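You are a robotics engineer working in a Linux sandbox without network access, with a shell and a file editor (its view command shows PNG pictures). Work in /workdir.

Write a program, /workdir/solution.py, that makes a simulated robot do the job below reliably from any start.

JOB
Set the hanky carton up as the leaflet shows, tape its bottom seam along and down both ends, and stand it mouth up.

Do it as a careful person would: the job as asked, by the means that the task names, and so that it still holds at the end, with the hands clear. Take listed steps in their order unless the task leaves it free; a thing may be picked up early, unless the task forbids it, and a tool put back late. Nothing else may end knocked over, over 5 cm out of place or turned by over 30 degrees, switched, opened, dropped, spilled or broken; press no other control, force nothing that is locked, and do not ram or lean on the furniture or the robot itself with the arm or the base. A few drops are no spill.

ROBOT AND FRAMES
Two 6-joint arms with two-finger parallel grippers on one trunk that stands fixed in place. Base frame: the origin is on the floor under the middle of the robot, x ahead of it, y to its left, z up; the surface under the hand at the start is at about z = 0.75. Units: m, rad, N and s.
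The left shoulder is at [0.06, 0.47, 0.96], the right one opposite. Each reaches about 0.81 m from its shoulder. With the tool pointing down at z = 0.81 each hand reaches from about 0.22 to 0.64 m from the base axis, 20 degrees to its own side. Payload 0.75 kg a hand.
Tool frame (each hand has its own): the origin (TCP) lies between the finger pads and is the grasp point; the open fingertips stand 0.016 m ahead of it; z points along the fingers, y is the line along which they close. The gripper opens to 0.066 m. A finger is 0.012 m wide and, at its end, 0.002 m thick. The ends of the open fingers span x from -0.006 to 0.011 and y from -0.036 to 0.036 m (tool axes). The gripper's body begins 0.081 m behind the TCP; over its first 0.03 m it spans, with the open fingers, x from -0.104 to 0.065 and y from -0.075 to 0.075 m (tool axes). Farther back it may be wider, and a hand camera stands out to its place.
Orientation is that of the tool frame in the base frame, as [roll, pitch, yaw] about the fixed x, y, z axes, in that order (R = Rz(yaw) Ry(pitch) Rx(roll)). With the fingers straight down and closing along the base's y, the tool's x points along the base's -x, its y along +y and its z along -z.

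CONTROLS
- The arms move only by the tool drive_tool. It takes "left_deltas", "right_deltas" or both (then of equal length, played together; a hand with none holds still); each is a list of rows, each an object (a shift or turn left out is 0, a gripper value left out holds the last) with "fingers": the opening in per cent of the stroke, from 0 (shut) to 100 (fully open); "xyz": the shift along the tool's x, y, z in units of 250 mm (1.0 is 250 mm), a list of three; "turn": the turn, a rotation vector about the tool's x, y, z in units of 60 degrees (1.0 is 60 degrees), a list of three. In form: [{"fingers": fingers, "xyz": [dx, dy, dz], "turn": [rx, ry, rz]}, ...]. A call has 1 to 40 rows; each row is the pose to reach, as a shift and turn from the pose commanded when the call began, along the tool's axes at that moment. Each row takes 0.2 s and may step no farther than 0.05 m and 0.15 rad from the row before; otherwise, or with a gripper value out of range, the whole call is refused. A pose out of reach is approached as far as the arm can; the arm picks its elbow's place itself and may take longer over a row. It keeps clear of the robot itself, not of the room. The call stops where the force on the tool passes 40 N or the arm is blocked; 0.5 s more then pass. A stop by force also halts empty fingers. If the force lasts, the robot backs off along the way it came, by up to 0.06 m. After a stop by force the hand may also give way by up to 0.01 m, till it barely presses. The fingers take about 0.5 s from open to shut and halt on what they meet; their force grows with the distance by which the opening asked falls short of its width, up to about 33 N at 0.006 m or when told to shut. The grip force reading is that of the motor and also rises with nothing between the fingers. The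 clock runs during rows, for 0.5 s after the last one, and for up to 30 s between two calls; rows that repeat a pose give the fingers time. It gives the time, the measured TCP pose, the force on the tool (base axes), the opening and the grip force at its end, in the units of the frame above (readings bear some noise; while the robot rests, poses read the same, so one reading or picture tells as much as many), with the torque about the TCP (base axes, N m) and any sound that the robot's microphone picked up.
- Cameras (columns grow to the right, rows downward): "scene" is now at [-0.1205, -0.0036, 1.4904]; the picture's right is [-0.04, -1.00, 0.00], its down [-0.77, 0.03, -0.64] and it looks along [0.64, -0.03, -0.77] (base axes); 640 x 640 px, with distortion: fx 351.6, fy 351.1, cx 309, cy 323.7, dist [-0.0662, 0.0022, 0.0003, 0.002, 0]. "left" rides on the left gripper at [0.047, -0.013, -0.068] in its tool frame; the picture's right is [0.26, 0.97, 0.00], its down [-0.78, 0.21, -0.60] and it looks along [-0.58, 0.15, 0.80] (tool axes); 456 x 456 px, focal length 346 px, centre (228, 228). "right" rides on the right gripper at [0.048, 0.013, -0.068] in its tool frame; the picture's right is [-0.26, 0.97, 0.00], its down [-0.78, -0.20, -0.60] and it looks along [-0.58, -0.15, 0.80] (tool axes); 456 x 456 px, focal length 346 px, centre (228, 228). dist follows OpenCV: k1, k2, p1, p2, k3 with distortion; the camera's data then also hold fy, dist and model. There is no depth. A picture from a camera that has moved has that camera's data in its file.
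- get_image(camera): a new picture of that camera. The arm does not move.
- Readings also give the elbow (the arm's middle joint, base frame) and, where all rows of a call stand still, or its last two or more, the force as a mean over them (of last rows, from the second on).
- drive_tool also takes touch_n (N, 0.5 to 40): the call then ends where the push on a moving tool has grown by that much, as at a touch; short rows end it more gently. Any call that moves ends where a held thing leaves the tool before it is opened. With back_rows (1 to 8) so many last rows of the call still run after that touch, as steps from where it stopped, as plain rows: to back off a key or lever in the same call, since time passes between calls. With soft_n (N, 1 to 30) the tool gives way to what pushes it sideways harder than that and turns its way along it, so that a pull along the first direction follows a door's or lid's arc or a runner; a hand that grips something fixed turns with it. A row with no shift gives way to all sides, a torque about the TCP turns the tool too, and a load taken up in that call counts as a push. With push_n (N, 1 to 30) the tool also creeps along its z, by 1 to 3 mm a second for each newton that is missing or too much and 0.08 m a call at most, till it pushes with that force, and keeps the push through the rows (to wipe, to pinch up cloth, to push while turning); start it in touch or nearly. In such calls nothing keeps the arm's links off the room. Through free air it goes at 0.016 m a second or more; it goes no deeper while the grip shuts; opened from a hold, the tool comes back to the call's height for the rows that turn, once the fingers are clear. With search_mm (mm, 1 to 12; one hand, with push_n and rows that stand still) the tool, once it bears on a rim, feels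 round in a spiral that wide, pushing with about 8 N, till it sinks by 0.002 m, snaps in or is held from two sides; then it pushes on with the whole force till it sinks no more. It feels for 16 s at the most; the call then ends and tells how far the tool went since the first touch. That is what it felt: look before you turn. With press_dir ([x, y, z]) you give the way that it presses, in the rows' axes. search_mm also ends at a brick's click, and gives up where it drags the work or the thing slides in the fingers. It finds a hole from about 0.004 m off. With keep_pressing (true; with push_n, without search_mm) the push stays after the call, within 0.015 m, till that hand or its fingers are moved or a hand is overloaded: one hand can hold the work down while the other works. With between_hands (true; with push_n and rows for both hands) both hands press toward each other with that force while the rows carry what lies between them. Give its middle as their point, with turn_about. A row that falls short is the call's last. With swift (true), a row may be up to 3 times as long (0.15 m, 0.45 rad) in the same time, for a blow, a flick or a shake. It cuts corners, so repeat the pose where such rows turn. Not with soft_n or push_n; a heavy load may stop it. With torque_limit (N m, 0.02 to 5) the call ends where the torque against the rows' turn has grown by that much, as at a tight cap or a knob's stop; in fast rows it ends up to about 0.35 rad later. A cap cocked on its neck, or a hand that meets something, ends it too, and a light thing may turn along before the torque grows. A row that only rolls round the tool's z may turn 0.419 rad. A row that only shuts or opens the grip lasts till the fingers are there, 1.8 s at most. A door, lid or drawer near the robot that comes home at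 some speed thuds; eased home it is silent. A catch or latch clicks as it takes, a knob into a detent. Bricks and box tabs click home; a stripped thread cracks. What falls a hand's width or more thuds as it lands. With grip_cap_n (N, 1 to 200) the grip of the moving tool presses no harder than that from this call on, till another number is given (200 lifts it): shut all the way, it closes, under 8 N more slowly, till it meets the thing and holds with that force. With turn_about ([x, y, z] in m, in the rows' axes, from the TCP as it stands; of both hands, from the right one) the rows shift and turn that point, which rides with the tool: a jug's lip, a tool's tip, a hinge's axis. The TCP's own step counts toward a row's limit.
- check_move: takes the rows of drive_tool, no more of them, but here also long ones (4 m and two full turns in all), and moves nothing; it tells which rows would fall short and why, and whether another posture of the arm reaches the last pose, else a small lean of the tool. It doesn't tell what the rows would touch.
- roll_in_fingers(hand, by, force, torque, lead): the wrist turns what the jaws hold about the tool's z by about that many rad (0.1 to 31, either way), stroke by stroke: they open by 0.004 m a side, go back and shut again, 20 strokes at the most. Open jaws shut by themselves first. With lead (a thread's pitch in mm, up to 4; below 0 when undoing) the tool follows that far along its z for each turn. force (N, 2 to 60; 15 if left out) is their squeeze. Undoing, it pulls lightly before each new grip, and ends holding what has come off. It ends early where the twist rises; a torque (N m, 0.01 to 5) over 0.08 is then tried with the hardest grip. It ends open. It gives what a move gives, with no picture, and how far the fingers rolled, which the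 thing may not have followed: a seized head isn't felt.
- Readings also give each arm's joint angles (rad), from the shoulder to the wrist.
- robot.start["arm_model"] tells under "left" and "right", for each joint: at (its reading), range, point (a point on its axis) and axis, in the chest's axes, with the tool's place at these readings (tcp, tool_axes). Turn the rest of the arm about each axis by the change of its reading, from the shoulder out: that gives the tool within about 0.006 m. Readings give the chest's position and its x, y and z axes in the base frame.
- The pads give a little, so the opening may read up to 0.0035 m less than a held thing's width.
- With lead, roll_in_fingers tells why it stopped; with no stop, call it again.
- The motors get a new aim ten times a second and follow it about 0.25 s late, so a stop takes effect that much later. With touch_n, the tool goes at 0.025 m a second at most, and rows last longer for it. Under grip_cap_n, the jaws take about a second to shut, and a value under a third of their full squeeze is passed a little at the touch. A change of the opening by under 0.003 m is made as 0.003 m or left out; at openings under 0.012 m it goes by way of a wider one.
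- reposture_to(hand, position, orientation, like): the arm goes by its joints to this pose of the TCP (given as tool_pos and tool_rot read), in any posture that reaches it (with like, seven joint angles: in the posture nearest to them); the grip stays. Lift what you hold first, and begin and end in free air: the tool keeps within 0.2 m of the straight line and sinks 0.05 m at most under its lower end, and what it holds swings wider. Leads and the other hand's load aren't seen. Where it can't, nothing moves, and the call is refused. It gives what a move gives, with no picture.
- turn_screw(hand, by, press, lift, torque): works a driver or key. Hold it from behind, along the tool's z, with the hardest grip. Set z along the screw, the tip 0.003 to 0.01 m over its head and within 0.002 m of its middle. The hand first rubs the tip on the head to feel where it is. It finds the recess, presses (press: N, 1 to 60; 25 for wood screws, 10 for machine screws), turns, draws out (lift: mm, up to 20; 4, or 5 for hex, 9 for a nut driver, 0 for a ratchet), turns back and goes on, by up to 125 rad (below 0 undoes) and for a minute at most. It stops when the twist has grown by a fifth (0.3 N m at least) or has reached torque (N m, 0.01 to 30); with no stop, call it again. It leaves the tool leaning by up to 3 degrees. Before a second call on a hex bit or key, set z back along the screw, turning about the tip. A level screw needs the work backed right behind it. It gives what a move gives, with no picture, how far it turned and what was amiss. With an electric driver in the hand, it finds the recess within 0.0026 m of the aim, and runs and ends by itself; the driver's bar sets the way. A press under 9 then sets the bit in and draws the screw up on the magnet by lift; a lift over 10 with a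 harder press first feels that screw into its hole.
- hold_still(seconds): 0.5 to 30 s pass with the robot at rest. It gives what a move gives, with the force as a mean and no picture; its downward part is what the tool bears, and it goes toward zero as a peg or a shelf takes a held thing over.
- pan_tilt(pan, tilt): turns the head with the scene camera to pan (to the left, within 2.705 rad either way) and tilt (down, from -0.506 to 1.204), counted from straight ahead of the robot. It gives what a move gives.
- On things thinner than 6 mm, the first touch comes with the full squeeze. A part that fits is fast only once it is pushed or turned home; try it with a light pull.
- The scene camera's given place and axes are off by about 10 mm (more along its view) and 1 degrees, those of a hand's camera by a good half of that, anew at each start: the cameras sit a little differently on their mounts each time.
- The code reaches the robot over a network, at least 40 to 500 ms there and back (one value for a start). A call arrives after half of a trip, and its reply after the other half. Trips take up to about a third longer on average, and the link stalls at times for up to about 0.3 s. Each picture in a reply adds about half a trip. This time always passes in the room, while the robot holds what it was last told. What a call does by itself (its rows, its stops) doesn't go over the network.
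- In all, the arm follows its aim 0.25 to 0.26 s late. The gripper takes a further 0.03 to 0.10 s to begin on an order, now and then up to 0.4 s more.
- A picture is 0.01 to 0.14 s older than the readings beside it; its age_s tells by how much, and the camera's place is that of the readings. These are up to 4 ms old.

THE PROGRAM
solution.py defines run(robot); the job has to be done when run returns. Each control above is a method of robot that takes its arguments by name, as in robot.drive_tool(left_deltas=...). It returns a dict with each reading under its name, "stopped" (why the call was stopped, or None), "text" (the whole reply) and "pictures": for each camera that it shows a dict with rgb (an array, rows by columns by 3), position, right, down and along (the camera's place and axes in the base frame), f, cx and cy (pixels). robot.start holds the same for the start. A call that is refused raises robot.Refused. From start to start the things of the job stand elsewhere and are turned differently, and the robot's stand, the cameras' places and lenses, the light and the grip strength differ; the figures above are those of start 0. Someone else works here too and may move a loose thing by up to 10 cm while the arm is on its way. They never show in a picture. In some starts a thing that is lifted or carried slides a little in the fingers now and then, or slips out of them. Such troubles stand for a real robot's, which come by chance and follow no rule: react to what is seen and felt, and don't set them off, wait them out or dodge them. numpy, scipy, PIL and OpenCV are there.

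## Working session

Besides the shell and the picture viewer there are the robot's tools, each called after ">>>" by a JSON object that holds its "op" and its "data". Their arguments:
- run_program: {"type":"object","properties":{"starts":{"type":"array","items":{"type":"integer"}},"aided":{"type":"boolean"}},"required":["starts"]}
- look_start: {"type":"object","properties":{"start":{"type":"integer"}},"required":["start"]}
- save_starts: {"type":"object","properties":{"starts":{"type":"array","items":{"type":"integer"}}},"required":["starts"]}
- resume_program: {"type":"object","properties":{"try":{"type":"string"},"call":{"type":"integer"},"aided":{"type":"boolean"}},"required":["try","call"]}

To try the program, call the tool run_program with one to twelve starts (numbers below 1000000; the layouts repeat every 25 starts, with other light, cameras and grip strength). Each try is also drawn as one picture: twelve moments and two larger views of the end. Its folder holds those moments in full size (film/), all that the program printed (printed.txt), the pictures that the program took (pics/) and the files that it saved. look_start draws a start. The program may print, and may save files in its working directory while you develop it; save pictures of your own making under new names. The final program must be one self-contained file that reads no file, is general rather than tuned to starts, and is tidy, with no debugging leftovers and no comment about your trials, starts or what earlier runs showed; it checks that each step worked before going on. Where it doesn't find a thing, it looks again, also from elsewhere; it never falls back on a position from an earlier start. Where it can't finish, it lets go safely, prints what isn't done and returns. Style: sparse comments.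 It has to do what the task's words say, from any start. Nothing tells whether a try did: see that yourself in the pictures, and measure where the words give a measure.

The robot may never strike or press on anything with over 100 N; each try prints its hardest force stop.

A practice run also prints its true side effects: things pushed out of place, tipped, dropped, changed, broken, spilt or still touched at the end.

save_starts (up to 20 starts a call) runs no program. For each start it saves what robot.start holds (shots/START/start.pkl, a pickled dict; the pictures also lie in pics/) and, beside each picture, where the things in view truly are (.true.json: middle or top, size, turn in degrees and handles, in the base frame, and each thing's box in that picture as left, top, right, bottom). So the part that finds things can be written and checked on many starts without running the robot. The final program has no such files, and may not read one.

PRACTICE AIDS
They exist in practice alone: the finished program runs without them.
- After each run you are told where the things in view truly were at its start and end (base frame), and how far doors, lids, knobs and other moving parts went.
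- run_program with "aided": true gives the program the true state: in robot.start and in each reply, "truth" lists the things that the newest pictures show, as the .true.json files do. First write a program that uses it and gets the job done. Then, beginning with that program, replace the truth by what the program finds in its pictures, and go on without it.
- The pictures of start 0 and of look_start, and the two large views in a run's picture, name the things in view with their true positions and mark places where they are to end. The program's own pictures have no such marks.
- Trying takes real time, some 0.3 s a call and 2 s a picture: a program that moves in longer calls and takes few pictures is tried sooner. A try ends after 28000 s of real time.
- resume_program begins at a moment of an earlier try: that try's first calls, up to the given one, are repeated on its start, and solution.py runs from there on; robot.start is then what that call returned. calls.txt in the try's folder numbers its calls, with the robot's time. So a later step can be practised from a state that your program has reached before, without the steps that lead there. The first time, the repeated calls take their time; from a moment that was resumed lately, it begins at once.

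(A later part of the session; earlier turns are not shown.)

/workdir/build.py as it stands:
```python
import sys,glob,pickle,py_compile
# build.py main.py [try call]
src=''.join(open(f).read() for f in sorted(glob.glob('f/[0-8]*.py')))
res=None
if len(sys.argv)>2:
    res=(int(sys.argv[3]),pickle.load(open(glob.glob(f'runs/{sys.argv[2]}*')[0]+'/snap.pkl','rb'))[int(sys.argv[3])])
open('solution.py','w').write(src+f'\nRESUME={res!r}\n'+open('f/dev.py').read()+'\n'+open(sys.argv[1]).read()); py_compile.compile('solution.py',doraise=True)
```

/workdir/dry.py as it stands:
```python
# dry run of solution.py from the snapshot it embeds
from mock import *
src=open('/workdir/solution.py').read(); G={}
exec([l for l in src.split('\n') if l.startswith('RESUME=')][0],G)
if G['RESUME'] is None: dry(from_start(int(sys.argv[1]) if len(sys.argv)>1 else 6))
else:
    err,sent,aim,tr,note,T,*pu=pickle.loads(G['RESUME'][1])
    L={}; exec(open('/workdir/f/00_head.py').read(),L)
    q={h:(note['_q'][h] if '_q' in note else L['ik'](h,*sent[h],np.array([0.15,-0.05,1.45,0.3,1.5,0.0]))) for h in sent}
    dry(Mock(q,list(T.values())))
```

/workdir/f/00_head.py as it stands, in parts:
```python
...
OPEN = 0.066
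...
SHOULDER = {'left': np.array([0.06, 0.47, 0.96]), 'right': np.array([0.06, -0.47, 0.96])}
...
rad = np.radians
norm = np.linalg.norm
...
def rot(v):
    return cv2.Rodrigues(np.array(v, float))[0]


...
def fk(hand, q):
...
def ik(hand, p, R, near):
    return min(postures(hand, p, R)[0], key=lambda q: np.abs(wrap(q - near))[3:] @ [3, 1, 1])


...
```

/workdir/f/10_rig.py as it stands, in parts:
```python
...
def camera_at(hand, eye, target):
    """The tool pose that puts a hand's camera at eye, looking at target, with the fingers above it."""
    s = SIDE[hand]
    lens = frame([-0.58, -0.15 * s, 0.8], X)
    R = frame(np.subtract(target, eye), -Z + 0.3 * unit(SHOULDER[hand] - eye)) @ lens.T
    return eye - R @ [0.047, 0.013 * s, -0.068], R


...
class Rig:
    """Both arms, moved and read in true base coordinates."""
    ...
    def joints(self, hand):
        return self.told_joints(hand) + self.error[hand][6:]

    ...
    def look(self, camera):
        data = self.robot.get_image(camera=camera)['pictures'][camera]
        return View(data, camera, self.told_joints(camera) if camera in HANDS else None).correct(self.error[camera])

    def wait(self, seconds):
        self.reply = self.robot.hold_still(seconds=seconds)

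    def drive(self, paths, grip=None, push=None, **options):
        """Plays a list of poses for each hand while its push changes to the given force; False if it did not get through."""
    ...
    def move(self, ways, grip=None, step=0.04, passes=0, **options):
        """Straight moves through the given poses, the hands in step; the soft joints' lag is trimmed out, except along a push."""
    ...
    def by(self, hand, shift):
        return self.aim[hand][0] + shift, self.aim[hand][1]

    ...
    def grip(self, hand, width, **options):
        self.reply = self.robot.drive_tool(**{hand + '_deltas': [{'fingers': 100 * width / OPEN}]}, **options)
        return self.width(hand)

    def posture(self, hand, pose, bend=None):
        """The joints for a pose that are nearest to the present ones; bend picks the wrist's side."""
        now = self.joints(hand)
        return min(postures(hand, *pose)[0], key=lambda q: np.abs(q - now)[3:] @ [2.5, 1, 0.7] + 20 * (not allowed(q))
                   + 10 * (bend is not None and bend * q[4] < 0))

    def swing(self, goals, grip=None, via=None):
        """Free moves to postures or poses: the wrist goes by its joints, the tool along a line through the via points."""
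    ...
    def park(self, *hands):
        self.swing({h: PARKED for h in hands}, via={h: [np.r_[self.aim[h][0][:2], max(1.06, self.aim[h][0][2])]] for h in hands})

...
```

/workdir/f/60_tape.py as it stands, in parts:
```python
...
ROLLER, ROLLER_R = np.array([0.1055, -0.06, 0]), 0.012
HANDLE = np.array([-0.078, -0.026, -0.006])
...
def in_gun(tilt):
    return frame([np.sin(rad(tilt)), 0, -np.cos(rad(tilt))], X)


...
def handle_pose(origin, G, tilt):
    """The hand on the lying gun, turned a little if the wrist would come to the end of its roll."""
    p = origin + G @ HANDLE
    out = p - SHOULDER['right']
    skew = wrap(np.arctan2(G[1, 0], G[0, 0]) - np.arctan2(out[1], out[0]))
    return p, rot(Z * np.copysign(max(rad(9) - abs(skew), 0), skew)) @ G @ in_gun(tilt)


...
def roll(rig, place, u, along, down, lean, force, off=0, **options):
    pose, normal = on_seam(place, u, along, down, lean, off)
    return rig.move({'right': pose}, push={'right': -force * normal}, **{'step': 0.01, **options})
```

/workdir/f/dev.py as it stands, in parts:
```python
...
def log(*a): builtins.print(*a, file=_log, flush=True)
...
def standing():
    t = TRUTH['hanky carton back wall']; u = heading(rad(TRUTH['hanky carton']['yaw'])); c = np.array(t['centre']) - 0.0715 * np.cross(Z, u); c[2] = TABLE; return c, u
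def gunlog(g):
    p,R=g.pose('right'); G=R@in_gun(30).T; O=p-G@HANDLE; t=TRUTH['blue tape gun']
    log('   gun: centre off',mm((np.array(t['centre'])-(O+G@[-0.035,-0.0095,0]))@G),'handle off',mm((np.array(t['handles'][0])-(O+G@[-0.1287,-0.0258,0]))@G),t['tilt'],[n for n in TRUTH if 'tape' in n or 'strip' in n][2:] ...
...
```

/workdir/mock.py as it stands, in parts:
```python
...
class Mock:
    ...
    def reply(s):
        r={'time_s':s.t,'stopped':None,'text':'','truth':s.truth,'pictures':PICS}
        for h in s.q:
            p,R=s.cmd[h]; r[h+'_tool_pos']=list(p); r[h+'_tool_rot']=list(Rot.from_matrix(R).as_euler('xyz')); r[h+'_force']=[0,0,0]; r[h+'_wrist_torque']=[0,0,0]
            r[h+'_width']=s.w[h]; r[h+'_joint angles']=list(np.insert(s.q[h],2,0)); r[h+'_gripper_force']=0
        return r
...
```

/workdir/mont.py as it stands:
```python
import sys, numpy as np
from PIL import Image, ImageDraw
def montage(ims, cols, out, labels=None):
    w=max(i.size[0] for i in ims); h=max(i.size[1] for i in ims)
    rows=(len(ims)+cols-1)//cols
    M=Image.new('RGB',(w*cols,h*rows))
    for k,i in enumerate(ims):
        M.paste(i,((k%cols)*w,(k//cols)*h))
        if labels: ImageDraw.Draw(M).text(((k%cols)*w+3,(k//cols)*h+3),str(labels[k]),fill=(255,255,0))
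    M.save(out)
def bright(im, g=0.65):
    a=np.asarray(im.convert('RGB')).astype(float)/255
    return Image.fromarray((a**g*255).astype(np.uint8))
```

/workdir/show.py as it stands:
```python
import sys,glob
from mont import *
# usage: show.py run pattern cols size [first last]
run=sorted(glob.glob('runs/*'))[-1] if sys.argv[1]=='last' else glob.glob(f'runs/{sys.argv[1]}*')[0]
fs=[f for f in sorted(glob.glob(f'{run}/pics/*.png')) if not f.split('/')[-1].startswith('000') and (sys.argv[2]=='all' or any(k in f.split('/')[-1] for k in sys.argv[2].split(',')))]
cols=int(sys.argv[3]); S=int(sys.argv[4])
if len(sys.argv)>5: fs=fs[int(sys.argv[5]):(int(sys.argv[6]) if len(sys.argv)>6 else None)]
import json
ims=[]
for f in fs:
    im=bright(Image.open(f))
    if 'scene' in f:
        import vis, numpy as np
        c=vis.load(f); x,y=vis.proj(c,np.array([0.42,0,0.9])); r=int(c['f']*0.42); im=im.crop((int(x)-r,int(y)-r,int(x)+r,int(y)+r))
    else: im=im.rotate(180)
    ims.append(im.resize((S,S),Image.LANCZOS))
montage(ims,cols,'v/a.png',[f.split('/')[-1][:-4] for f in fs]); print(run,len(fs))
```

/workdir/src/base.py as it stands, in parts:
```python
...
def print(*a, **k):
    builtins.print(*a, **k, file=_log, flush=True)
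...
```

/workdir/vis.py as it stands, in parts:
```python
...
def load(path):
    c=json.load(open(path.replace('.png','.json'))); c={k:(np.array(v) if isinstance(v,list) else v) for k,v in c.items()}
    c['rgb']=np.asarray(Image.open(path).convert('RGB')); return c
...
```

View /workdir/v/a.png

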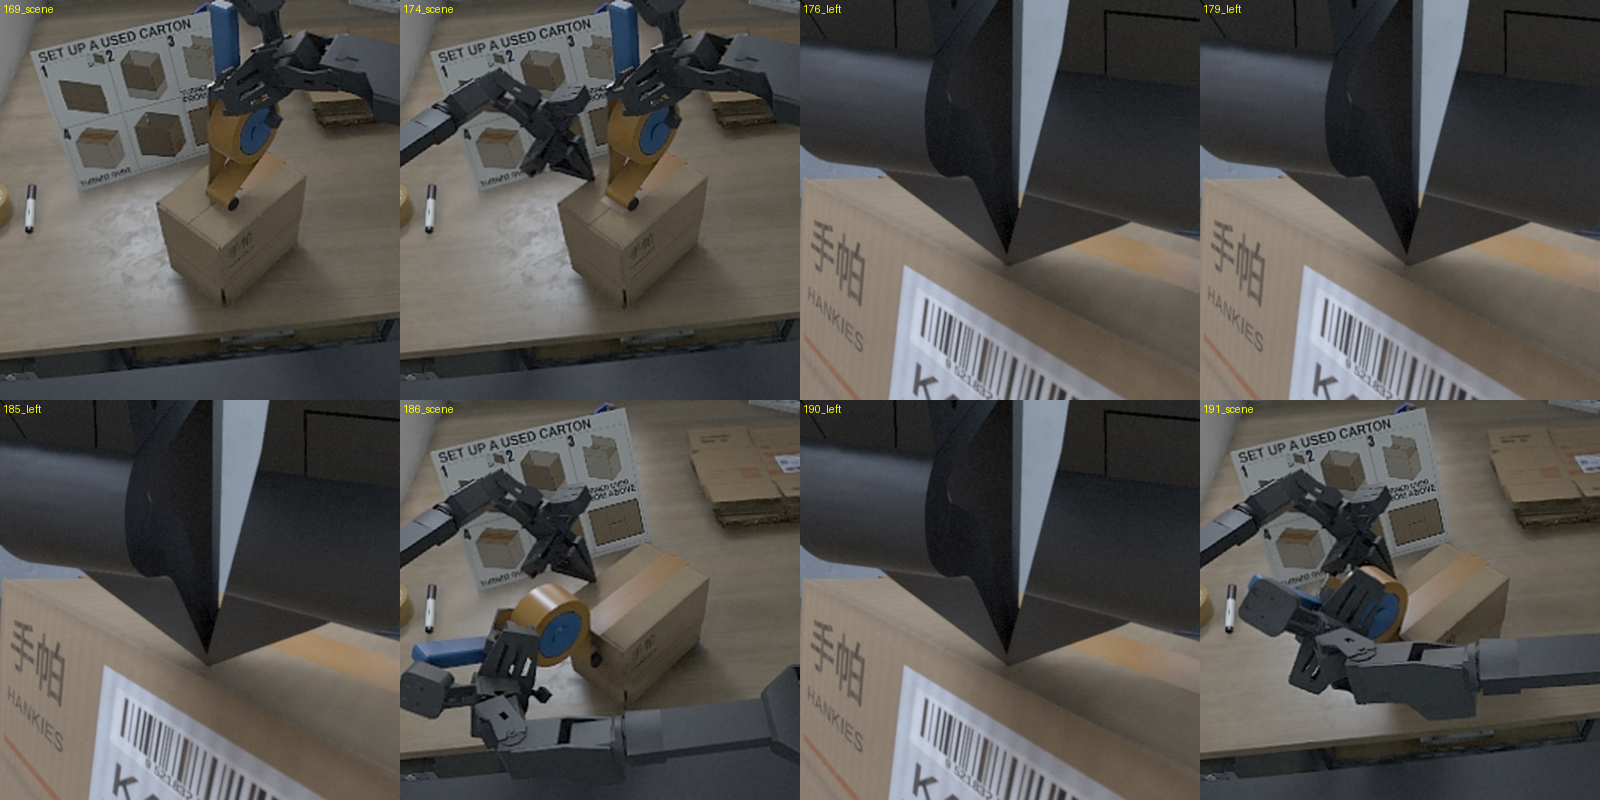

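```bash
cd /workdir && python3 - <<'EOF'
from lib import *
for run in ('036','037','033'):
    rec=pickle.load(open(glob.glob(f'runs/{run}*')[0]+'/rec.pkl','rb'))
    for n,r,sent,h in rec:
        if 'right' in h and n>=140: print(run,n,r['time_s'],np.array(r['right_tool_pos']),'sent',sent['right'][0],np.delete(r['right_joint angles'],2),r['right_force'],r['right_wrist_torque'],r['right_elbow'],r['stopped'])
EOF
cat runs/037*/printed.txt | head -20
```

```text
036 140 216.5 [0.299 0.116 1.092] sent [0.299 0.117 1.092] [ 1.449  0.641  0.932 -1.157  1.138  0.569] [0.1, -7.1, -1.7] [-0.13, -0.02, 0.1] [0.0878, -0.2451, 1.1651] None
036 142 218.4 [0.284 0.138 1.074] sent [0.287 0.137 1.083] [ 1.494  0.792  0.747 -1.215  1.234  0.489] [-1.1, -3.4, -4.5] [0.29, 0.2, 0.06] [0.08, -0.2149, 1.1279] None
036 143 219.4 [0.282 0.142 1.07 ] sent [0.284 0.141 1.079] [ 1.501  0.812  0.744 -1.246  1.234  0.461] [-0.8, -7.9, -5.4] [0.27, 0.21, 0.08] [0.0781, -0.2119, 1.1229] None
036 145 221.1 [0.275 0.146 1.055] sent [0.281 0.143 1.06 ] [ 1.513  0.824  0.771 -1.267  1.22   0.517] [-0.4, -0.5, -3.6] [0.28, 0.24, -0.03] [0.075, -0.2103, 1.1201] None
036 146 222.5 [0.274 0.145 1.037] sent [0.281 0.143 1.04 ] [ 1.515  0.829  0.824 -1.286  1.213  0.574] [-2.0, 1.1, -2.2] [0.3, 0.27, -0.11] [0.0739, -0.209, 1.1189] None
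036 147 223.8 [0.274 0.145 1.02 ] sent [0.282 0.143 1.023] [ 1.517  0.841  0.855 -1.295  1.204  0.611] [-0.7, 0.5, -1.6] [0.31, 0.38, -0.12] [0.074, -0.2071, 1.116] None
036 148 225.1 [0.274 0.146 1.01 ] sent [0.282 0.143 1.012] [ 1.515  0.855  0.862 -1.306  1.199  0.627] [-0.9, 0.7, -2.8] [0.29, 0.31, -0.11] [0.0751, -0.205, 1.112] None
036 151 227.3 [0.285 0.134 1.017] sent [0.294 0.127 1.042] [ 1.484  0.759  0.977 -1.253  1.127  0.716] [-0.8, 9.8, -5.1] [0.37, 0.21, -0.02] [0.082, -0.221, 1.136] None
036 152 229.0 [0.293 0.121 1.032] sent [0.304 0.113 1.057] [ 1.456  0.67   1.066 -1.216  1.068  0.778] [0.5, 9.8, -5.2] [0.4, 0.18, 0.0] [0.087, -0.2379, 1.158] None
036 153 230.6 [0.302 0.109 1.044] sent [0.316 0.1   1.067] [ 1.422  0.592  1.148 -1.173  0.995  0.838] [-0.5, 7.9, -3.2] [0.24, 0.26, -0.11] [0.0921, -0.256, 1.1759] None
037 156 232.9 [0.262 0.145 1.051] sent [0.265 0.145 1.058] [ 1.504  0.717  0.901 -1.126  1.11   0.78 ] [-0.5, -7.1, -4.4] [0.25, 0.09, 0.04] [0.0763, -0.2279, 1.147] None
037 159 239.2 [0.264 0.133 1.058] sent [0.264 0.133 1.058] [ 1.501  0.71   0.859 -1.054  1.187  0.628] [-0.2, 1.7, -2.3] [0.17, 0.04, -0.06] [0.0769, -0.2301, 1.1479] stopped in row 3 (right hand): the arm was blocked; the commanded pose is now the measured one
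037 160 240.7 [0.276 0.107 0.979] sent [0.276 0.107 0.979] [ 1.461  0.698  1.068 -0.991  1.127  0.398] [-0.5, -2.8, -2.5] [0.29, 0.15, 0.02] [0.0858, -0.2328, 1.151] stopped in row 4 (right hand): the arm was blocked; the commanded pose is now the measured one
033 141 215.8 [0.282 0.139 1.08 ] sent [0.284 0.137 1.089] [ 1.494  0.764  0.78  -1.215  1.203  0.524] [-0.5, -7.5, -4.9] [0.26, 0.23, 0.07] [0.0789, -0.2198, 1.135] None
033 143 217.9 [0.282 0.138 1.022] sent [0.284 0.138 1.026] [ 1.494  0.785  0.929 -1.269  1.155  0.684] [0.0, 0.1, -2.3] [0.21, 0.2, -0.12] [0.0801, -0.217, 1.1301] None
033 145 219.8 [0.298 0.121 0.967] sent [0.298 0.121 0.967] [ 1.443  0.759  1.089 -1.199  1.051  0.808] [-0.4, -5.5, -3.5] [0.23, 0.12, 0.08] [0.0922, -0.222, 1.137] stopped in row 4 (right hand): the arm was blocked; the commanded pose is now the measured one
033 147 222.6 [0.319 0.098 1.06 ] sent [0.322 0.092 1.075] [ 1.375  0.524  1.199 -1.129  0.922  0.862] [0.4, 7.0, -4.3] [0.14, 0.09, -0.06] [0.099, -0.272, 1.1902] None
033 149 224.3 [0.339 0.073 1.067] sent [0.341 0.067 1.08 ] [ 1.299  0.414  1.325 -1.047  0.785  0.948] [1.2, 6.3, -3.8] [0.09, 0.07, -0.05] [0.1072, -0.3008, 1.2109] None
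033 151 225.9 [0.357 0.049 1.072] sent [0.361 0.042 1.082] [ 1.21   0.312  1.456 -0.96   0.611  1.007] [2.3, 6.2, -4.3] [0.09, 0.03, -0.05] [0.113, -0.3312, 1.2269] None
033 153 227.6 [0.325 0.081 1.073] sent [0.33  0.081 1.073] [ 1.293  0.379  1.349 -0.955  0.696  1.044] [-1.9, -4.5, -4.7] [0.13, 0.0, 0.07] [0.1061, -0.3099, 1.2169] None
```

View /workdir/runs/037_start6/film.png

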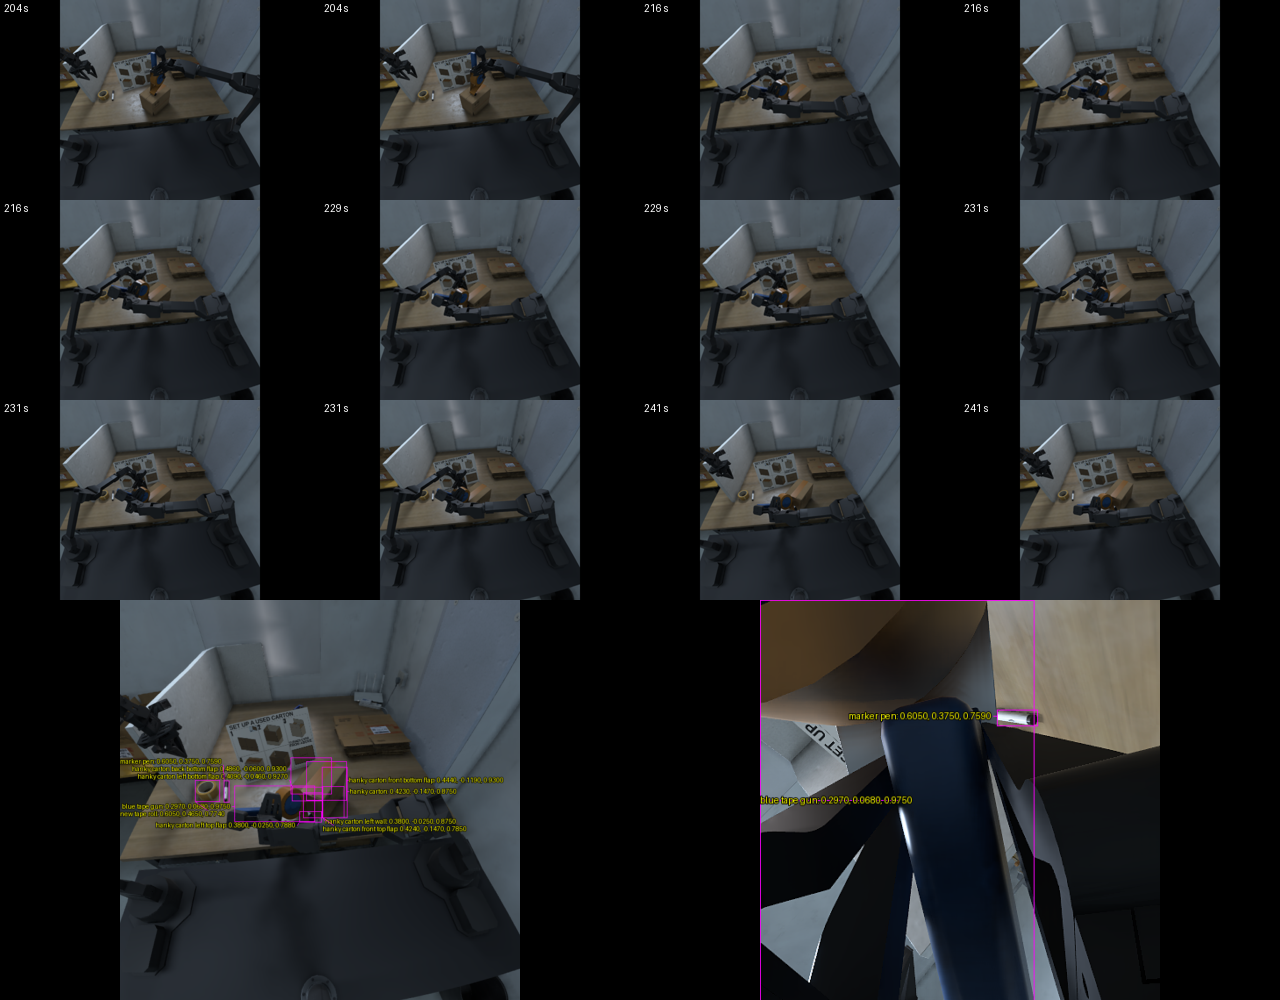

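```bash
cd /workdir && python3 - <<'EOF'
from lib import *
for run in ('032','033','034','036','037'):
    rec=pickle.load(open(glob.glob(f'runs/{run}*')[0]+'/rec.pkl','rb')); last=None
    for n,r,sent,h in rec:
        q=np.delete(r['right_joint angles'],2)
        if 'right' in h and n>=114:
            p=np.array(r['right_tool_pos']); R=Rotation.from_euler('xyz',r['right_tool_rot']).as_matrix()
            qs=ik('right',*sent['right'],q); qm=ik('right',p,R,q)
            ext=norm((p-SHOULDER['right'])[:2]); w=p-0.2*R[:,2]
            print(run,n,f"{r['time_s']:.1f} ext {ext:.3f} wrist {norm((w-SHOULDER['right'])[:2]):.3f} q1 {q[1]:.3f} dq1 {0 if last is None else q[1]-last[1]:+.3f} lag",np.round(np.degrees(qm-qs),1),np.round(r['right_force']),'STOP' if r['stopped'] else '')
        last=q
EOF
```

```text
032 115 173.1 ext 0.379 wrist 0.287 q1 -0.099 dq1 -0.237 lag [-0.4 -0.5 -0.2  1.5  0.  -0.8] [ 0. -1.  2.] 
032 116 174.4 ext 0.380 wrist 0.289 q1 0.211 dq1 +0.310 lag [ 0.2 -0.5 -0.6  5.3  0.2 -4.3] [1. 1. 0.] 
032 117 175.9 ext 0.377 wrist 0.288 q1 0.347 dq1 +0.136 lag [ 0.3 -0.5 -0.6  3.5 -0.6 -2.5] [0. 1. 0.] 
032 118 177.1 ext 0.376 wrist 0.287 q1 0.349 dq1 +0.002 lag [ 0.4 -0.4 -0.5 -1.9 -0.7  2.7] [ 1. -0.  0.] 
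032 120 180.9 ext 0.381 wrist 0.286 q1 -0.106 dq1 -0.455 lag [-0.   1.3  1.2  0.6 -0.6 -0. ] [ 0. -0. -6.] 
032 121 187.6 ext 0.606 wrist 0.475 q1 0.485 dq1 +0.591 lag [ 0.2  0.1  0.4  0.1 -0.1 -1.1] [ 0.  1. -2.] 
032 123 189.0 ext 0.601 wrist 0.467 q1 0.463 dq1 -0.022 lag [-0.1  2.3 -0.1 -0.   0.6 -0.4] [ 7.  2. -5.] 
032 124 190.1 ext 0.595 wrist 0.458 q1 0.431 dq1 -0.032 lag [-1.8  2.1 -0.2 -0.3  0.4 -2.5] [ 8. -2. -5.] 
032 125 191.9 ext 0.595 wrist 0.458 q1 0.379 dq1 -0.052 lag [-1.2  1.9  0.5 -0.2  0.1 -0.7] [ 2. -1. -4.] 
032 127 193.0 ext 0.595 wrist 0.456 q1 0.370 dq1 -0.009 lag [-0.2  1.7  0.2  0.9  0.5  1.2] [ 4.  1. -2.] 
032 128 194.4 ext 0.585 wrist 0.437 q1 0.291 dq1 -0.079 lag [-0.8  0.9 -0.3  1.6  0.4  1.8] [ 6. -1.  2.] 
032 130 199.9 ext 0.570 wrist 0.398 q1 0.136 dq1 -0.155 lag [-0.3 -0.5  0.3  0.6 -0.1  0.2] [-2. -4. -0.] 
032 135 209.3 ext 0.633 wrist 0.527 q1 0.642 dq1 +0.504 lag [ 0.1 -0.3  0.  -0.6  0.3 -1.9] [-0. -6.  0.] 
033 139 214.6 ext 0.643 wrist 0.544 q1 0.733 dq1 +0.089 lag [ 0.3 -0.1  1.4  0.6 -0.3  1.9] [-1. -7. -5.] 
033 141 215.8 ext 0.648 wrist 0.550 q1 0.764 dq1 +0.031 lag [ 0.1  0.3  0.6  0.5 -0.2  1.8] [-0. -8. -5.] 
033 143 217.9 ext 0.647 wrist 0.551 q1 0.785 dq1 +0.021 lag [ 0.1  0.2 -0.   0.6  0.2  1.3] [ 0.  0. -2.] 
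033 145 219.8 ext 0.637 wrist 0.538 q1 0.759 dq1 -0.026 lag [0. 0. 0. 0. 0. 0.] [-0. -6. -4.] STOP
033 147 222.6 ext 0.624 wrist 0.498 q1 0.524 dq1 -0.235 lag [ 0.4  1.8 -0.8  0.3  0.3 -0.3] [ 0.  7. -4.] 
033 149 224.3 ext 0.611 wrist 0.471 q1 0.414 dq1 -0.110 lag [ 0.5  2.1 -1.4  0.5  1.1 -0.6] [ 1.  6. -4.] 
033 151 225.9 ext 0.598 wrist 0.443 q1 0.312 dq1 -0.102 lag [ 0.7  1.6 -1.   0.5  0.8 -0.8] [ 2.  6. -4.] 
033 153 227.6 ext 0.611 wrist 0.462 q1 0.379 dq1 +0.067 lag [ 0.4 -0.3  0.3  0.3  0.4 -0.7] [-2. -4. -5.] 
034 155 230.8 ext 0.407 wrist 0.228 q1 -0.429 dq1 +0.000 lag [-0.5  0.8 -0.9  2.   0.7 -1.8] [ 3.  3. -3.] 
036 140 216.5 ext 0.633 wrist 0.527 q1 0.641 dq1 +0.503 lag [ 0.  -0.1  0.2 -0.2  0.2 -1. ] [ 0. -7. -2.] 
036 142 218.4 ext 0.648 wrist 0.555 q1 0.792 dq1 +0.151 lag [0.2 0.4 0.4 0.5 0.3 1.8] [-1. -3. -4.] 
036 143 219.4 ext 0.651 wrist 0.559 q1 0.812 dq1 +0.020 lag [ 0.1  0.4  0.5  0.9 -0.   1.4] [-1. -8. -5.] 
036 145 221.1 ext 0.653 wrist 0.560 q1 0.824 dq1 +0.012 lag [ 0.5  0.4 -0.3  0.7  0.   1.4] [-0. -0. -4.] 
036 146 222.5 ext 0.651 wrist 0.560 q1 0.829 dq1 +0.005 lag [ 0.6  0.   0.3  0.5 -0.   2.2] [-2.  1. -2.] 
036 147 223.8 ext 0.651 wrist 0.561 q1 0.841 dq1 +0.012 lag [ 0.7 -0.   0.3  0.6  0.1  2.1] [-1.  0. -2.] 
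036 148 225.1 ext 0.652 wrist 0.562 q1 0.855 dq1 +0.014 lag [ 0.8  0.4 -0.5  0.5  0.2  1.5] [-1.  1. -3.] 
036 151 227.3 ext 0.644 wrist 0.546 q1 0.759 dq1 -0.096 lag [ 0.9  2.4 -0.3  0.3 -0.   1.9] [-1. 10. -5.] 
036 152 229.0 ext 0.635 wrist 0.529 q1 0.670 dq1 -0.089 lag [ 1.1  2.4 -0.2  0.2  0.2  1.8] [ 0. 10. -5.] 
036 153 230.6 ext 0.628 wrist 0.512 q1 0.592 dq1 -0.078 lag [1.4 2.2 0.  0.1 0.1 1.8] [-0.  8. -3.] 
037 156 232.9 ext 0.648 wrist 0.542 q1 0.717 dq1 +0.000 lag [ 0.2  0.2  0.6 -0.  -0.   1.3] [-0. -7. -4.] 
037 159 239.2 ext 0.637 wrist 0.541 q1 0.710 dq1 -0.009 lag [0. 0. 0. 0. 0. 0.] [-0.  2. -2.] STOP
037 160 240.7 ext 0.616 wrist 0.533 q1 0.698 dq1 -0.012 lag [0. 0. 0. 0. 0. 0.] [-0. -3. -2.] STOP
```

```bash
cd /workdir && cat > m/a.py <<'EOF'
def main(robot):
    g=Rig(robot); c,u=standing(); v=np.cross(Z,u)
    roll(g,c,u,1,0.055,36,0,0.03)
    g.move({'left':g.by('left',0.04*Z+0.03*Y)}); g.park('left')
    O=np.array([0.466,-0.352,0.779]); G=rot(Z*rad(8)); O=O+G@[0.035,0.0095,0]
    p,R=handle_pose(O,G,30)
    g.move({'right':[g.by('right',0.07*Z-0.04*Y),g.by('right',0.11*Z-0.2*Y)]},step=0.005)
    g.swing({'right':[0.5,0.2,1.2,-1.2,1.1,0.6]}); g.look('scene')
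    W=np.r_[(c-0.105*u)[:2],0.89]
    g.swing({'left':camera_at('left',W-0.17*u+0.05*v+0.06*Z,W)},OPEN); g.look('left'); g.park('left')
    QUIET[0]=True
    for q1,q2 in ((0.35,1.2),(0.5,1.0),(0.6,0.85),(0.7,0.7),(0.8,0.6)):
        for n in (8,4,2):
            q=np.array([0.5,q1,q2,-1.2,1.1,0.6]); P=fk('right',q)[:2]
            g.move({'right':P},step=0.006); a=g.joints('right')[1]; t=g.reply['time_s']
            ok=g.drive({'right':[fk('right',q-np.eye(6)[1]*0.12*(k+1)/n)[:2] for k in range(n)]})
            b=g.joints('right')[1]; t=g.reply['time_s']-t; g.wait(1)
            log(q1,q2,f"ext {norm((P[0]-SHOULDER['right'])[:2]):.3f} wrist {norm((P[0]-0.2*P[1][:,2]-SHOULDER['right'])[:2]):.3f} n {n} ok {ok} t {t:.1f} moved {a-b:.3f} {a-g.joints('right')[1]:.3f}")
    QUIET[0]=False
    g.move({'right':fk('right',[0.5,0.2,1.2,-1.2,1.1,0.6])[:2]},step=0.005)
    g.swing({'right':g.posture('right',(p+0.16*Z,R),1)})
    g.move({'right':(p+0.03*Z,R)},passes=1,step=0.02); g.move({'right':(p+0.002*Z,R)},step=0.008); g.load['right']=(0,Z,Z); g.grip('right',OPEN); g.move({'right':(p+0.16*Z,R)},step=0.02)
    W=np.r_[(c+0.105*u)[:2],0.89]
    g.swing({'right':camera_at('right',W+0.17*u-0.05*v+0.06*Z,W)},OPEN); g.look('right')
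    g.look('scene')
EOF
python3 build.py m/a.py 036 155 && python3 dry.py; python3 - <<'EOF'
from lib import *
for q1,q2 in ((0.2,1.2),(0.35,1.2),(0.5,1.0),(0.6,0.85),(0.7,0.7),(0.8,0.6)):
    p,R,_=fk('right',[0.5,q1,q2,-1.2,1.1,0.6]); G=R@in_gun(30).T; print(p,p+G@(ROLLER-HANDLE))
EOF
```

```text
call 45 right p=[ 0.417 -0.362  0.923] q=[ 0.36 -0.12  2.29 -0.27  0.45 -2.63] margin=302 ['2:jump0.7'] 
[ 0.591 -0.369  1.245] [ 0.597 -0.453  1.078]
[ 0.623 -0.352  1.165] [ 0.608 -0.448  1.005]
[ 0.658 -0.333  1.158] [ 0.65  -0.425  0.996]
[ 0.679 -0.321  1.157] [ 0.678 -0.409  0.992]
[ 0.697 -0.311  1.154] [ 0.703 -0.396  0.987]
[ 0.713 -0.303  1.129] [ 0.719 -0.387  0.962]
```

>>> {"op": "resume_program", "data": {"try": "036_start6", "call": 155, "aided": true}}

```text
start 6: the program ran to its end; ended at 364 s after 57 calls; force stops 0; side effects: tape gun is still touched; picture: runs/038_start6/film.png
truly, at the start (base frame, m): hanky carton middle [0.466, 0.077, 0.751], turned -97.0 degrees; hanky carton left bottom flap middle [0.384, 0.123, 0.757], turned to 0.0 degrees (shut 90.0, open 0.0); hanky carton back bottom flap middle [0.359, -0.05, 0.76], turned to 0.0 degrees (shut 90.0, open 0.0); hanky carton front bottom flap middle [0.377, 0.089, 0.751], turned to 0.0 degrees (shut 90.0, open 0.0); hanky carton left wall middle [0.471, 0.112, 0.757], turned to 2.0 degrees (shut 90.0, open 0.0); hanky carton back wall middle [0.449, -0.062, 0.76], turned to 178.0 degrees (shut 90.0, open 0.0); hanky carton left top flap middle [0.557, 0.101, 0.757], turned to 0.0 degrees (shut 90.0, open 0.0); hanky carton back top flap middle [0.538, -0.073, 0.76], turned to 0.0 degrees (shut 90.0, open 0.0); blue tape gun middle [0.466, -0.352, 0.779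], turned 8.0 degrees; marker pen middle [0.605, 0.375, 0.759], turned 7.0 degrees; new tape roll middle [0.605, 0.465, 0.774], turned -90.0 degrees
truly, at the end (base frame, m): hanky carton middle [0.372, -0.091, 0.875], turned -48.0 degrees; blue tape gun middle [0.676, -0.346, 0.893], turned -108.0 degrees; used tissue carton first short base flap middle [0.842, -0.357, 0.818], turned to -8.8 degrees (shut 90.0, open 0.0); flat cup carton first short base flap middle [0.814, -0.371, 0.786], turned to 0.1 degrees (shut 90.0, open 0.0); flat sock carton first short base flap middle [0.818, -0.358, 0.78], turned to 0.0 degrees (shut 90.0, open 0.0); flat biscuit carton first short base flap middle [0.83, -0.37, 0.792], turned to 0.1 degrees (shut 90.0, open 0.0); used tissue carton second long base flap middle [0.839, -0.38, 0.808], turned to -0.0 degrees (shut 90.0, open 0.0); flat tea carton first short base flap middle [0.818, -0.373, 0.774], turned to 0.1 degrees (shut 90.0, open 0.0); flat cup carton second long base flap middle [0.814, -0.406, 0.783], turned to 0.0 degrees (shut 90.0, open 0.0); flat biscuit carton second long base flap middle [0.827, -0.399, 0.789], turned to 0.0 degrees (shut 90.0, open 0.0); flat tea carton second long base flap middle [0.818, -0.395, 0.77], turned to -0.0 degrees (shut 90.0, open 0.0); flat sock carton second long base flap middle [0.815, -0.411, 0.777], turned to -0.0 degrees (shut 90.0, open 0.0); flat candle carton second long base flap middle [0.825, -0.403, 0.758], turned to -0.0 degrees (shut 90.0, open 0.0); flat soap carton second long base flap middle [0.838, -0.391, 0.752], turned to 0.0 degrees (shut 90.0, open 0.0); flat tea carton middle [0.93, -0.385, 0.77], turned -85.0 degrees; used tissue carton side wall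 middle [0.972, -0.357, 0.811], turned to -0.0 degrees (shut 0.0, open 90.0)
truly, parts that move: hanky carton left bottom flap turns from 90 (shut) to 0 (open) degrees: 0 at the start, 0 to 90 on the way, 90 at the end; hanky carton back bottom flap turns from 90 (shut) to 0 (open) degrees: 0 at the start, 0 to 90.3 on the way, 90.3 at the end; hanky carton front bottom flap turns from 90 (shut) to 0 (open) degrees: 0 at the start, 0 to 90.3 on the way, 90.3 at the end; hanky carton left wall turns from 90 (shut) to 0 (open) degrees: 2 at the start, 2 to 90.7 on the way, 90.7 at the end; hanky carton back wall turns from 90 (shut) to 0 (open) degrees: 178 at the start, 89.3 to 178 on the way, 89.3 at the end; hanky carton left top flap turns from 90 (shut) to 0 (open) degrees: 0 at the start, 0 to 0 on the way, -0 at the end; hanky carton back top flap turns from 90 (shut) to 0 (open) degrees: 0 at the start, -4.8 to 0 on the way, -1.2 at the end; hanky carton front top flap turns from 90 (shut) to 0 (open) degrees: 6 at the start, 1.2 to 6 on the way, 1.2 at the end
```

```bash
cd /workdir && ./L | cut -c1-150; python3 show.py last all 4 400 1
```

```text
/workdir/runs/038_start6
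156 232s m r[280 125 1054] e[-3 -0 8] F[-0 -6 -4] W=91 bB=90 fB=90 lB=90 rB=90 bT=-5 fT=6 [376 -101 875] -49/90
157 234s m l[460 51 982] e[0 0 -5] F[7 -3 1] W=91 bB=90 fB=90 lB=90 rB=90 [372 -91 875] -48/90
158 237s sw l[432 357 1130] e[-1 3 1] F[4 0 2] w0 W=91 bB=90 fB=90 lB=90 rB=90 [372 -91 875] -48/90
160 249s m r[279 -76 1163] e[-3 -2 7] F[1 3 -2] W=91 bB=90 fB=90 lB=90 rB=90 [372 -91 875] -48/90
161 252s sw r[588 -373 1248] e[-3 -3 3] F[-2 -2 -4] w22 W=91 bB=90 fB=90 lB=90 rB=90 [372 -91 875] -48/90
163 255s sw l[318 116 921] e[-1 -1 0] F[-0 0 1] w66 W=91 bB=90 fB=90 lB=90 rB=90 [372 -91 875] -48/90
165 258s sw l[432 355 1126] e[-1 1 -2] F[-4 1 -3] w66 W=91 bB=90 fB=90 lB=90 rB=90 [372 -91 875] -48/90
0.35 1.2 ext 0.576 wrist 0.459 n 8 ok True t 2.3 moved 0.108 0.110
0.35 1.2 ext 0.576 wrist 0.459 n 4 ok True t 1.4 moved 0.107 0.109
0.35 1.2 ext 0.576 wrist 0.459 n 2 ok True t 1.2 moved 0.112 0.114
0.5 1.0 ext 0.614 wrist 0.496 n 8 ok True t 2.3 moved 0.104 0.106
0.5 1.0 ext 0.614 wrist 0.496 n 4 ok True t 1.4 moved 0.116 0.116
0.5 1.0 ext 0.614 wrist 0.496 n 2 ok True t 1.2 moved 0.118 0.120
0.6 0.85 ext 0.637 wrist 0.517 n 8 ok True t 2.3 moved 0.110 0.112
0.6 0.85 ext 0.637 wrist 0.517 n 4 ok True t 1.5 moved 0.104 0.106
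0.6 0.85 ext 0.637 wrist 0.517 n 2 ok True t 1.2 moved 0.122 0.122
0.7 0.7 ext 0.657 wrist 0.535 n 8 ok True t 2.4 moved 0.105 0.108
0.7 0.7 ext 0.657 wrist 0.535 n 4 ok True t 1.4 moved 0.102 0.103
0.7 0.7 ext 0.657 wrist 0.535 n 2 ok True t 1.3 moved 0.021 0.023
  !! 203 drive_tool stopped in row 7 (right hand): the arm was blocked; the commanded pose is now the measured one
0.8 0.6 ext 0.674 wrist 0.553 n 8 ok False t 1.9 moved -0.002 -0.005
  !! 205 drive_tool stopped in row 12 (right hand): the arm was blocked; the commanded pose is now the measured one
  !! 206 drive_tool stopped in row 5 (right hand): the arm was blocked; the commanded pose is now the measured one
0.8 0.6 ext 0.674 wrist 0.553 n 4 ok False t 1.5 moved 0.002 0.000
  !! 208 drive_tool stopped in row 13 (right hand): the arm was blocked; the commanded pose is now the measured one
  !! 209 drive_tool stopped in row 4 (right hand): the arm was blocked; the commanded pose is now the measured one
0.8 0.6 ext 0.674 wrist 0.553 n 2 ok False t 1.5 moved 0.000 -0.002
  !! 211 drive_tool stopped in row 6 (right hand): the arm was blocked; the commanded pose is now the measured one
211 362s m r[718 -295 987] e[0 0 0] F[-7 -4 -4] W=91 bB=90 fB=90 lB=90 rB=90 [372 -91 875] -48/90
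  !! 212 drive_tool stopped in row 4 (right hand): the arm was blocked; the commanded pose is now the measured one
ENDED Trouble('an arm met something on its way')
runs/038_start6 2
```

View /workdir/v/a.png

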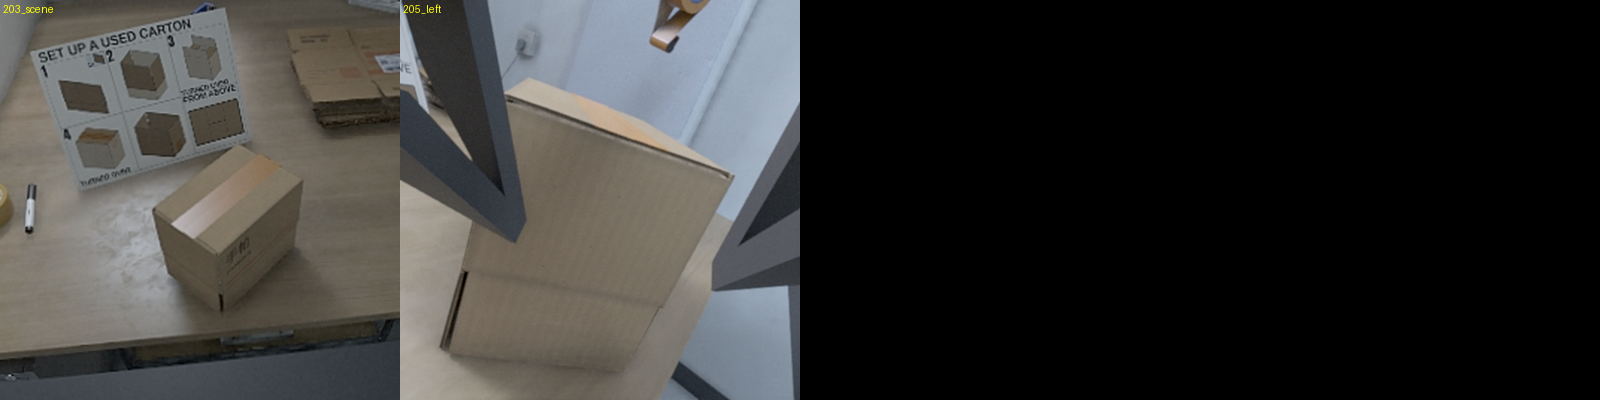

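```bash
cd /workdir && cp m/a.py m/a_old.py && cat > m/a.py <<'EOF'
def main(robot):
    g=Rig(robot); c,u=standing(); v=np.cross(Z,u)
    roll(g,c,u,0.104,0,48,6)
    roll(g,c,u,1,-1,52,7,step=0.003)
    roll(g,c,u,1,0,54,7,step=0.003)
    for d in (0.01,0.02,0.03,0.04,0.055):
        roll(g,c,u,1,d,55,7,step=0.005)
    g.look('scene'); gunlog(g)
    for lean in (48,42,36,30,24):
        roll(g,c,u,1,0.055,lean,5,step=0.003)
        if 'snap' in g.reply['text']: break
    roll(g,c,u,1,0.055,36,0,0.03)
    g.move({'left':g.by('left',0.04*Z+0.03*Y)}); g.park('left')
    O=np.array([0.466,-0.352,0.779]); G=rot(Z*rad(8)); O=O+G@[0.035,0.0095,0]
    p,R=handle_pose(O,G,30)
    g.move({'right':[g.by('right',0.07*Z-0.04*Y),g.by('right',0.11*Z-0.2*Y)]},step=0.005)
    g.swing({'right':g.posture('right',(p+0.16*Z,R),1)},via={'right':[[0.42,-0.3,1.14]]}); g.look('scene')
    W=np.r_[(c-0.105*u)[:2],0.89]
    g.swing({'left':camera_at('left',W-0.17*u+0.05*v+0.06*Z,W)},OPEN); g.look('left'); g.park('left')
    g.move({'right':(p+0.03*Z,R)},passes=1,step=0.02); g.move({'right':(p+0.002*Z,R)},step=0.008); g.load['right']=(0,Z,Z); g.grip('right',OPEN); g.move({'right':(p+0.16*Z,R)},step=0.02)
    W=np.r_[(c+0.105*u)[:2],0.89]
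    g.swing({'right':camera_at('right',W+0.17*u-0.05*v+0.06*Z,W)},OPEN); g.look('right')
    g.look('scene')
EOF
python3 build.py m/a.py 036 141 && python3 dry.py
```

```text
call 26 right p=[ 0.433 -0.372  0.954] q=[ 0.32 -0.14  2.21 -0.22  0.53 -2.73] margin=282 ['0:jump0.6'] 
call 27 right p=[ 0.525 -0.223  0.926] q=[ 0.28  1.19  0.2   0.7   2.16 -1.26] margin=-5 ['16:reach3', '17:reach-3'] ['18:q2=0.20']
```

>>> {"op": "resume_program", "data": {"try": "036_start6", "call": 141, "aided": true}}

```text
start 6: the program ran to its end; ended at 282 s after 32 calls; force stops 0; side effects: none; picture: runs/039_start6/film.png
truly, at the start (base frame, m): hanky carton middle [0.466, 0.077, 0.751], turned -97.0 degrees; hanky carton left bottom flap middle [0.384, 0.123, 0.757], turned to 0.0 degrees (shut 90.0, open 0.0); hanky carton back bottom flap middle [0.359, -0.05, 0.76], turned to 0.0 degrees (shut 90.0, open 0.0); hanky carton front bottom flap middle [0.377, 0.089, 0.751], turned to 0.0 degrees (shut 90.0, open 0.0); hanky carton left wall middle [0.471, 0.112, 0.757], turned to 2.0 degrees (shut 90.0, open 0.0); hanky carton back wall middle [0.449, -0.062, 0.76], turned to 178.0 degrees (shut 90.0, open 0.0); hanky carton left top flap middle [0.557, 0.101, 0.757], turned to 0.0 degrees (shut 90.0, open 0.0); hanky carton back top flap middle [0.538, -0.073, 0.76], turned to 0.0 degrees (shut 90.0, open 0.0); blue tape gun middle [0.466, -0.352, 0.779], turned 8.0 degrees; marker pen middle [0.605, 0.375, 0.759], turned 7.0 degrees; new tape roll middle [0.605, 0.465, 0.774], turned -90.0 degrees
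truly, at the end (base frame, m): hanky carton middle [0.372, -0.091, 0.875], turned -48.0 degrees; hanky carton right wall middle [0.497, -0.121, 0.875], turned to 90.7 degrees (shut 90.0, open 0.0); hanky carton right bottom flap middle [0.472, -0.095, 0.927], turned to 90.0 degrees (shut 90.0, open 0.0); hanky carton right top flap middle [0.496, -0.121, 0.788], turned to 0.1 degrees (shut 90.0, open 0.0); blue tape gun middle [0.471, -0.351, 0.779], turned 9.0 degrees; hanky carton front bottom flap middle [0.399, -0.067, 0.93], turned to 90.3 degrees (shut 90.0, open 0.0); hanky carton back bottom flap middle [0.451, -0.017, 0.93], turned to 90.3 degrees (shut 90.0, open 0.0); hanky carton back wall middle [0.477, 0.007, 0.875], turned to 89.3 degrees (shut 90.0, open 0.0); hanky carton front top flap middle [0.373, -0.09, 0.785], turned to 0.9 degrees (shut 90.0, open 0.0); hanky carton back top flap middle [0.478, 0.007, 0.785], turned to -1.1 degrees (shut 90.0, open 0.0); hanky carton left bottom flap middle [0.378, 0.011, 0.927], turned to 90.0 degrees (shut 90.0, open 0.0); hanky carton left wall middle [0.353, 0.037, 0.875], turned to 90.7 degrees (shut 90.0, open 0.0); hanky carton left top flap middle [0.353, 0.037, 0.788], turned to -0.0 degrees (shut 90.0, open 0.0); flat cup carton first short base flap middle [0.814, -0.371, 0.786], turned to 0.1 degrees (shut 90.0, open 0.0); used tissue carton first short base flap middle [0.842, -0.357, 0.818], turned to -8.8 degrees (shut 90.0, open 0.0); used tissue carton second long base flap middle [0.839, -0.38, 0.808], turned to -0.0 degrees (shut 90.0, open 0.0)
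truly, parts that move: hanky carton left bottom flap turns from 90 (shut) to 0 (open) degrees: 0 at the start, 0 to 90.3 on the way, 90 at the end; hanky carton back bottom flap turns from 90 (shut) to 0 (open) degrees: 0 at the start, 0 to 90.4 on the way, 90.3 at the end; hanky carton front bottom flap turns from 90 (shut) to 0 (open) degrees: 0 at the start, 0 to 90.4 on the way, 90.3 at the end; hanky carton left wall turns from 90 (shut) to 0 (open) degrees: 2 at the start, 2 to 90.7 on the way, 90.7 at the end; hanky carton back wall turns from 90 (shut) to 0 (open) degrees: 178 at the start, 89.3 to 178 on the way, 89.3 at the end; hanky carton left top flap turns from 90 (shut) to 0 (open) degrees: 0 at the start, 0 to 0 on the way, -0 at the end; hanky carton back top flap turns from 90 (shut) to 0 (open) degrees: 0 at the start, -9.5 to 0.5 on the way, -1.1 at the end; hanky carton front top flap turns from 90 (shut) to 0 (open) degrees: 0.8 at the start, 0.8 to 10.6 on the way, 0.9 at the end
```

```bash
cd /workdir && ./L | cut -c1-150; python3 show.py last all 5 320 1
```

```text
/workdir/runs/039_start6
142 218s m r[293 117 1086] e[2 0 -7] F[0 -4 2] W=91 bB=90 fB=90 lB=90 rB=90 bT=-5 fT=7 [376 -101 875] -49/90
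143 220s m r[292 126 1074] e[16 -8 -7] F[-1 -7 -1] W=91 bB=90 fB=90 lB=90 rB=90 bT=-6 fT=7 [375 -102 875] -49/90
144 222s m r[293 128 1076] e[23 -12 7] F[0 -7 -6] W=91 bB=90 fB=90 lB=90 rB=90 bT=-6 fT=7 [375 -102 875] -49/90
145 223s m r[291 132 1070] e[22 -10 14] F[-0 -1 -2] W=91 bB=90 fB=90 lB=90 rB=90 bT=-6 fT=7 [375 -102 875] -49/90
146 225s m r[287 133 1064] e[18 -8 18] F[1 3 -1] W=91 bB=90 fB=90 lB=90 rB=90 bT=-6 fT=7 [375 -102 875] -49/90
147 226s m r[286 132 1063] e[17 -9 27] F[1 5 2] W=91 bB=90 fB=90 lB=90 rB=90 bT=-6 fT=7 [375 -102 875] -49/90
148 227s m r[284 132 1057] e[15 -9 31] F[-1 3 5] W=91 bB=90 fB=90 lB=90 rB=90 bT=-6 fT=7 [375 -102 875] -49/90
  !! 149 drive_tool heard: rip
149 228s m r[285 134 1030] e[16 -8 19] F[0 1 6] W=91 bB=90 fB=90 lB=90 rB=90 bT=-7 fT=8 [374 -102 875] -49/90
   gun: centre off [-8 4 3] handle off [-5 -10 -5] 83 []
151 231s m r[294 120 1044] e[13 -8 18] F[1 5 3] W=91 bB=90 fB=90 lB=90 rB=90 bT=-7 fT=8 [374 -103 875] -49/90
152 233s m r[301 108 1056] e[10 -8 19] F[1 6 5] W=91 bB=90 fB=90 lB=90 rB=90 bT=-8 fT=9 [373 -103 875] -49/90
153 235s m r[314 93 1059] e[12 -10 12] F[0 4 6] W=91 bB=90 fB=90 lB=90 rB=90 bT=-8 fT=10 [373 -104 875] -49/90
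154 237s m r[324 79 1070] e[10 -10 16] F[-1 4 8] W=91 bB=90 fB=90 lB=90 rB=90 bT=-9 fT=10 [372 -104 874] -49/90
155 239s m r[338 64 1075] e[12 -11 15] F[-1 4 10] W=91 bB=90 fB=90 lB=90 rB=90 bT=-10 fT=10 [372 -105 874] -49/90
156 241s m r[281 126 1061] e[-1 0 14] F[0 -3 3] W=91 bB=90 fB=90 lB=90 rB=90 bT=-10 fT=11 [372 -105 874] -49/90
  !! 157 drive_tool heard: snap
157 242s m l[459 49 982] e[-1 -2 -5] F[8 -3 1] W=91 bB=90 fB=90 lB=90 rB=90 [372 -91 875] -48/90
158 246s sw l[431 355 1130] e[-3 1 1] F[4 -0 1] w0 W=91 bB=90 fB=90 lB=90 rB=90 [372 -91 875] -48/90
160 258s m r[280 -75 1162] e[-2 -0 5] F[0 5 -2] W=91 bB=90 fB=90 lB=90 rB=90 [372 -91 875] -48/90
161 263s sw r[427 -371 938] e[2 4 5] F[-1 0 -3] w22 W=91 bB=90 fB=90 lB=90 rB=90 [372 -91 875] -48/90
163 265s sw l[319 118 921] e[-1 1 -1] F[0 -1 1] w66 W=91 bB=90 fB=90 lB=90 rB=90 [372 -91 875] -48/90
165 269s sw l[433 357 1128] e[-0 3 -0] F[-4 -0 -3] w66 W=91 bB=90 fB=90 lB=90 rB=90 [372 -91 875] -48/90
167 272s m r[427 -373 805] e[1 1 2] F[-0 -1 -3] W=91 bB=90 fB=90 lB=90 rB=90 [372 -91 875] -48/90
168 274s m r[426 -373 777] e[1 1 2] F[-1 -0 -2] W=91 bB=90 fB=90 lB=90 rB=90 [372 -91 875] -48/90
169 275s g r[429 -373 778] e[3 1 3] F[-1 -1 0] w66 W=91 bB=90 fB=90 lB=90 rB=90 [372 -91 875] -48/90
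170 277s m r[425 -373 936] e[-1 2 3] F[0 1 -2] W=91 bB=90 fB=90 lB=90 rB=90 [372 -91 875] -48/90
171 282s sw r[520 -225 917] e[-1 1 -1] F[-2 -2 1] w66 W=91 bB=90 fB=90 lB=90 rB=90 [372 -91 875] -48/90
runs/039_start6 5
```

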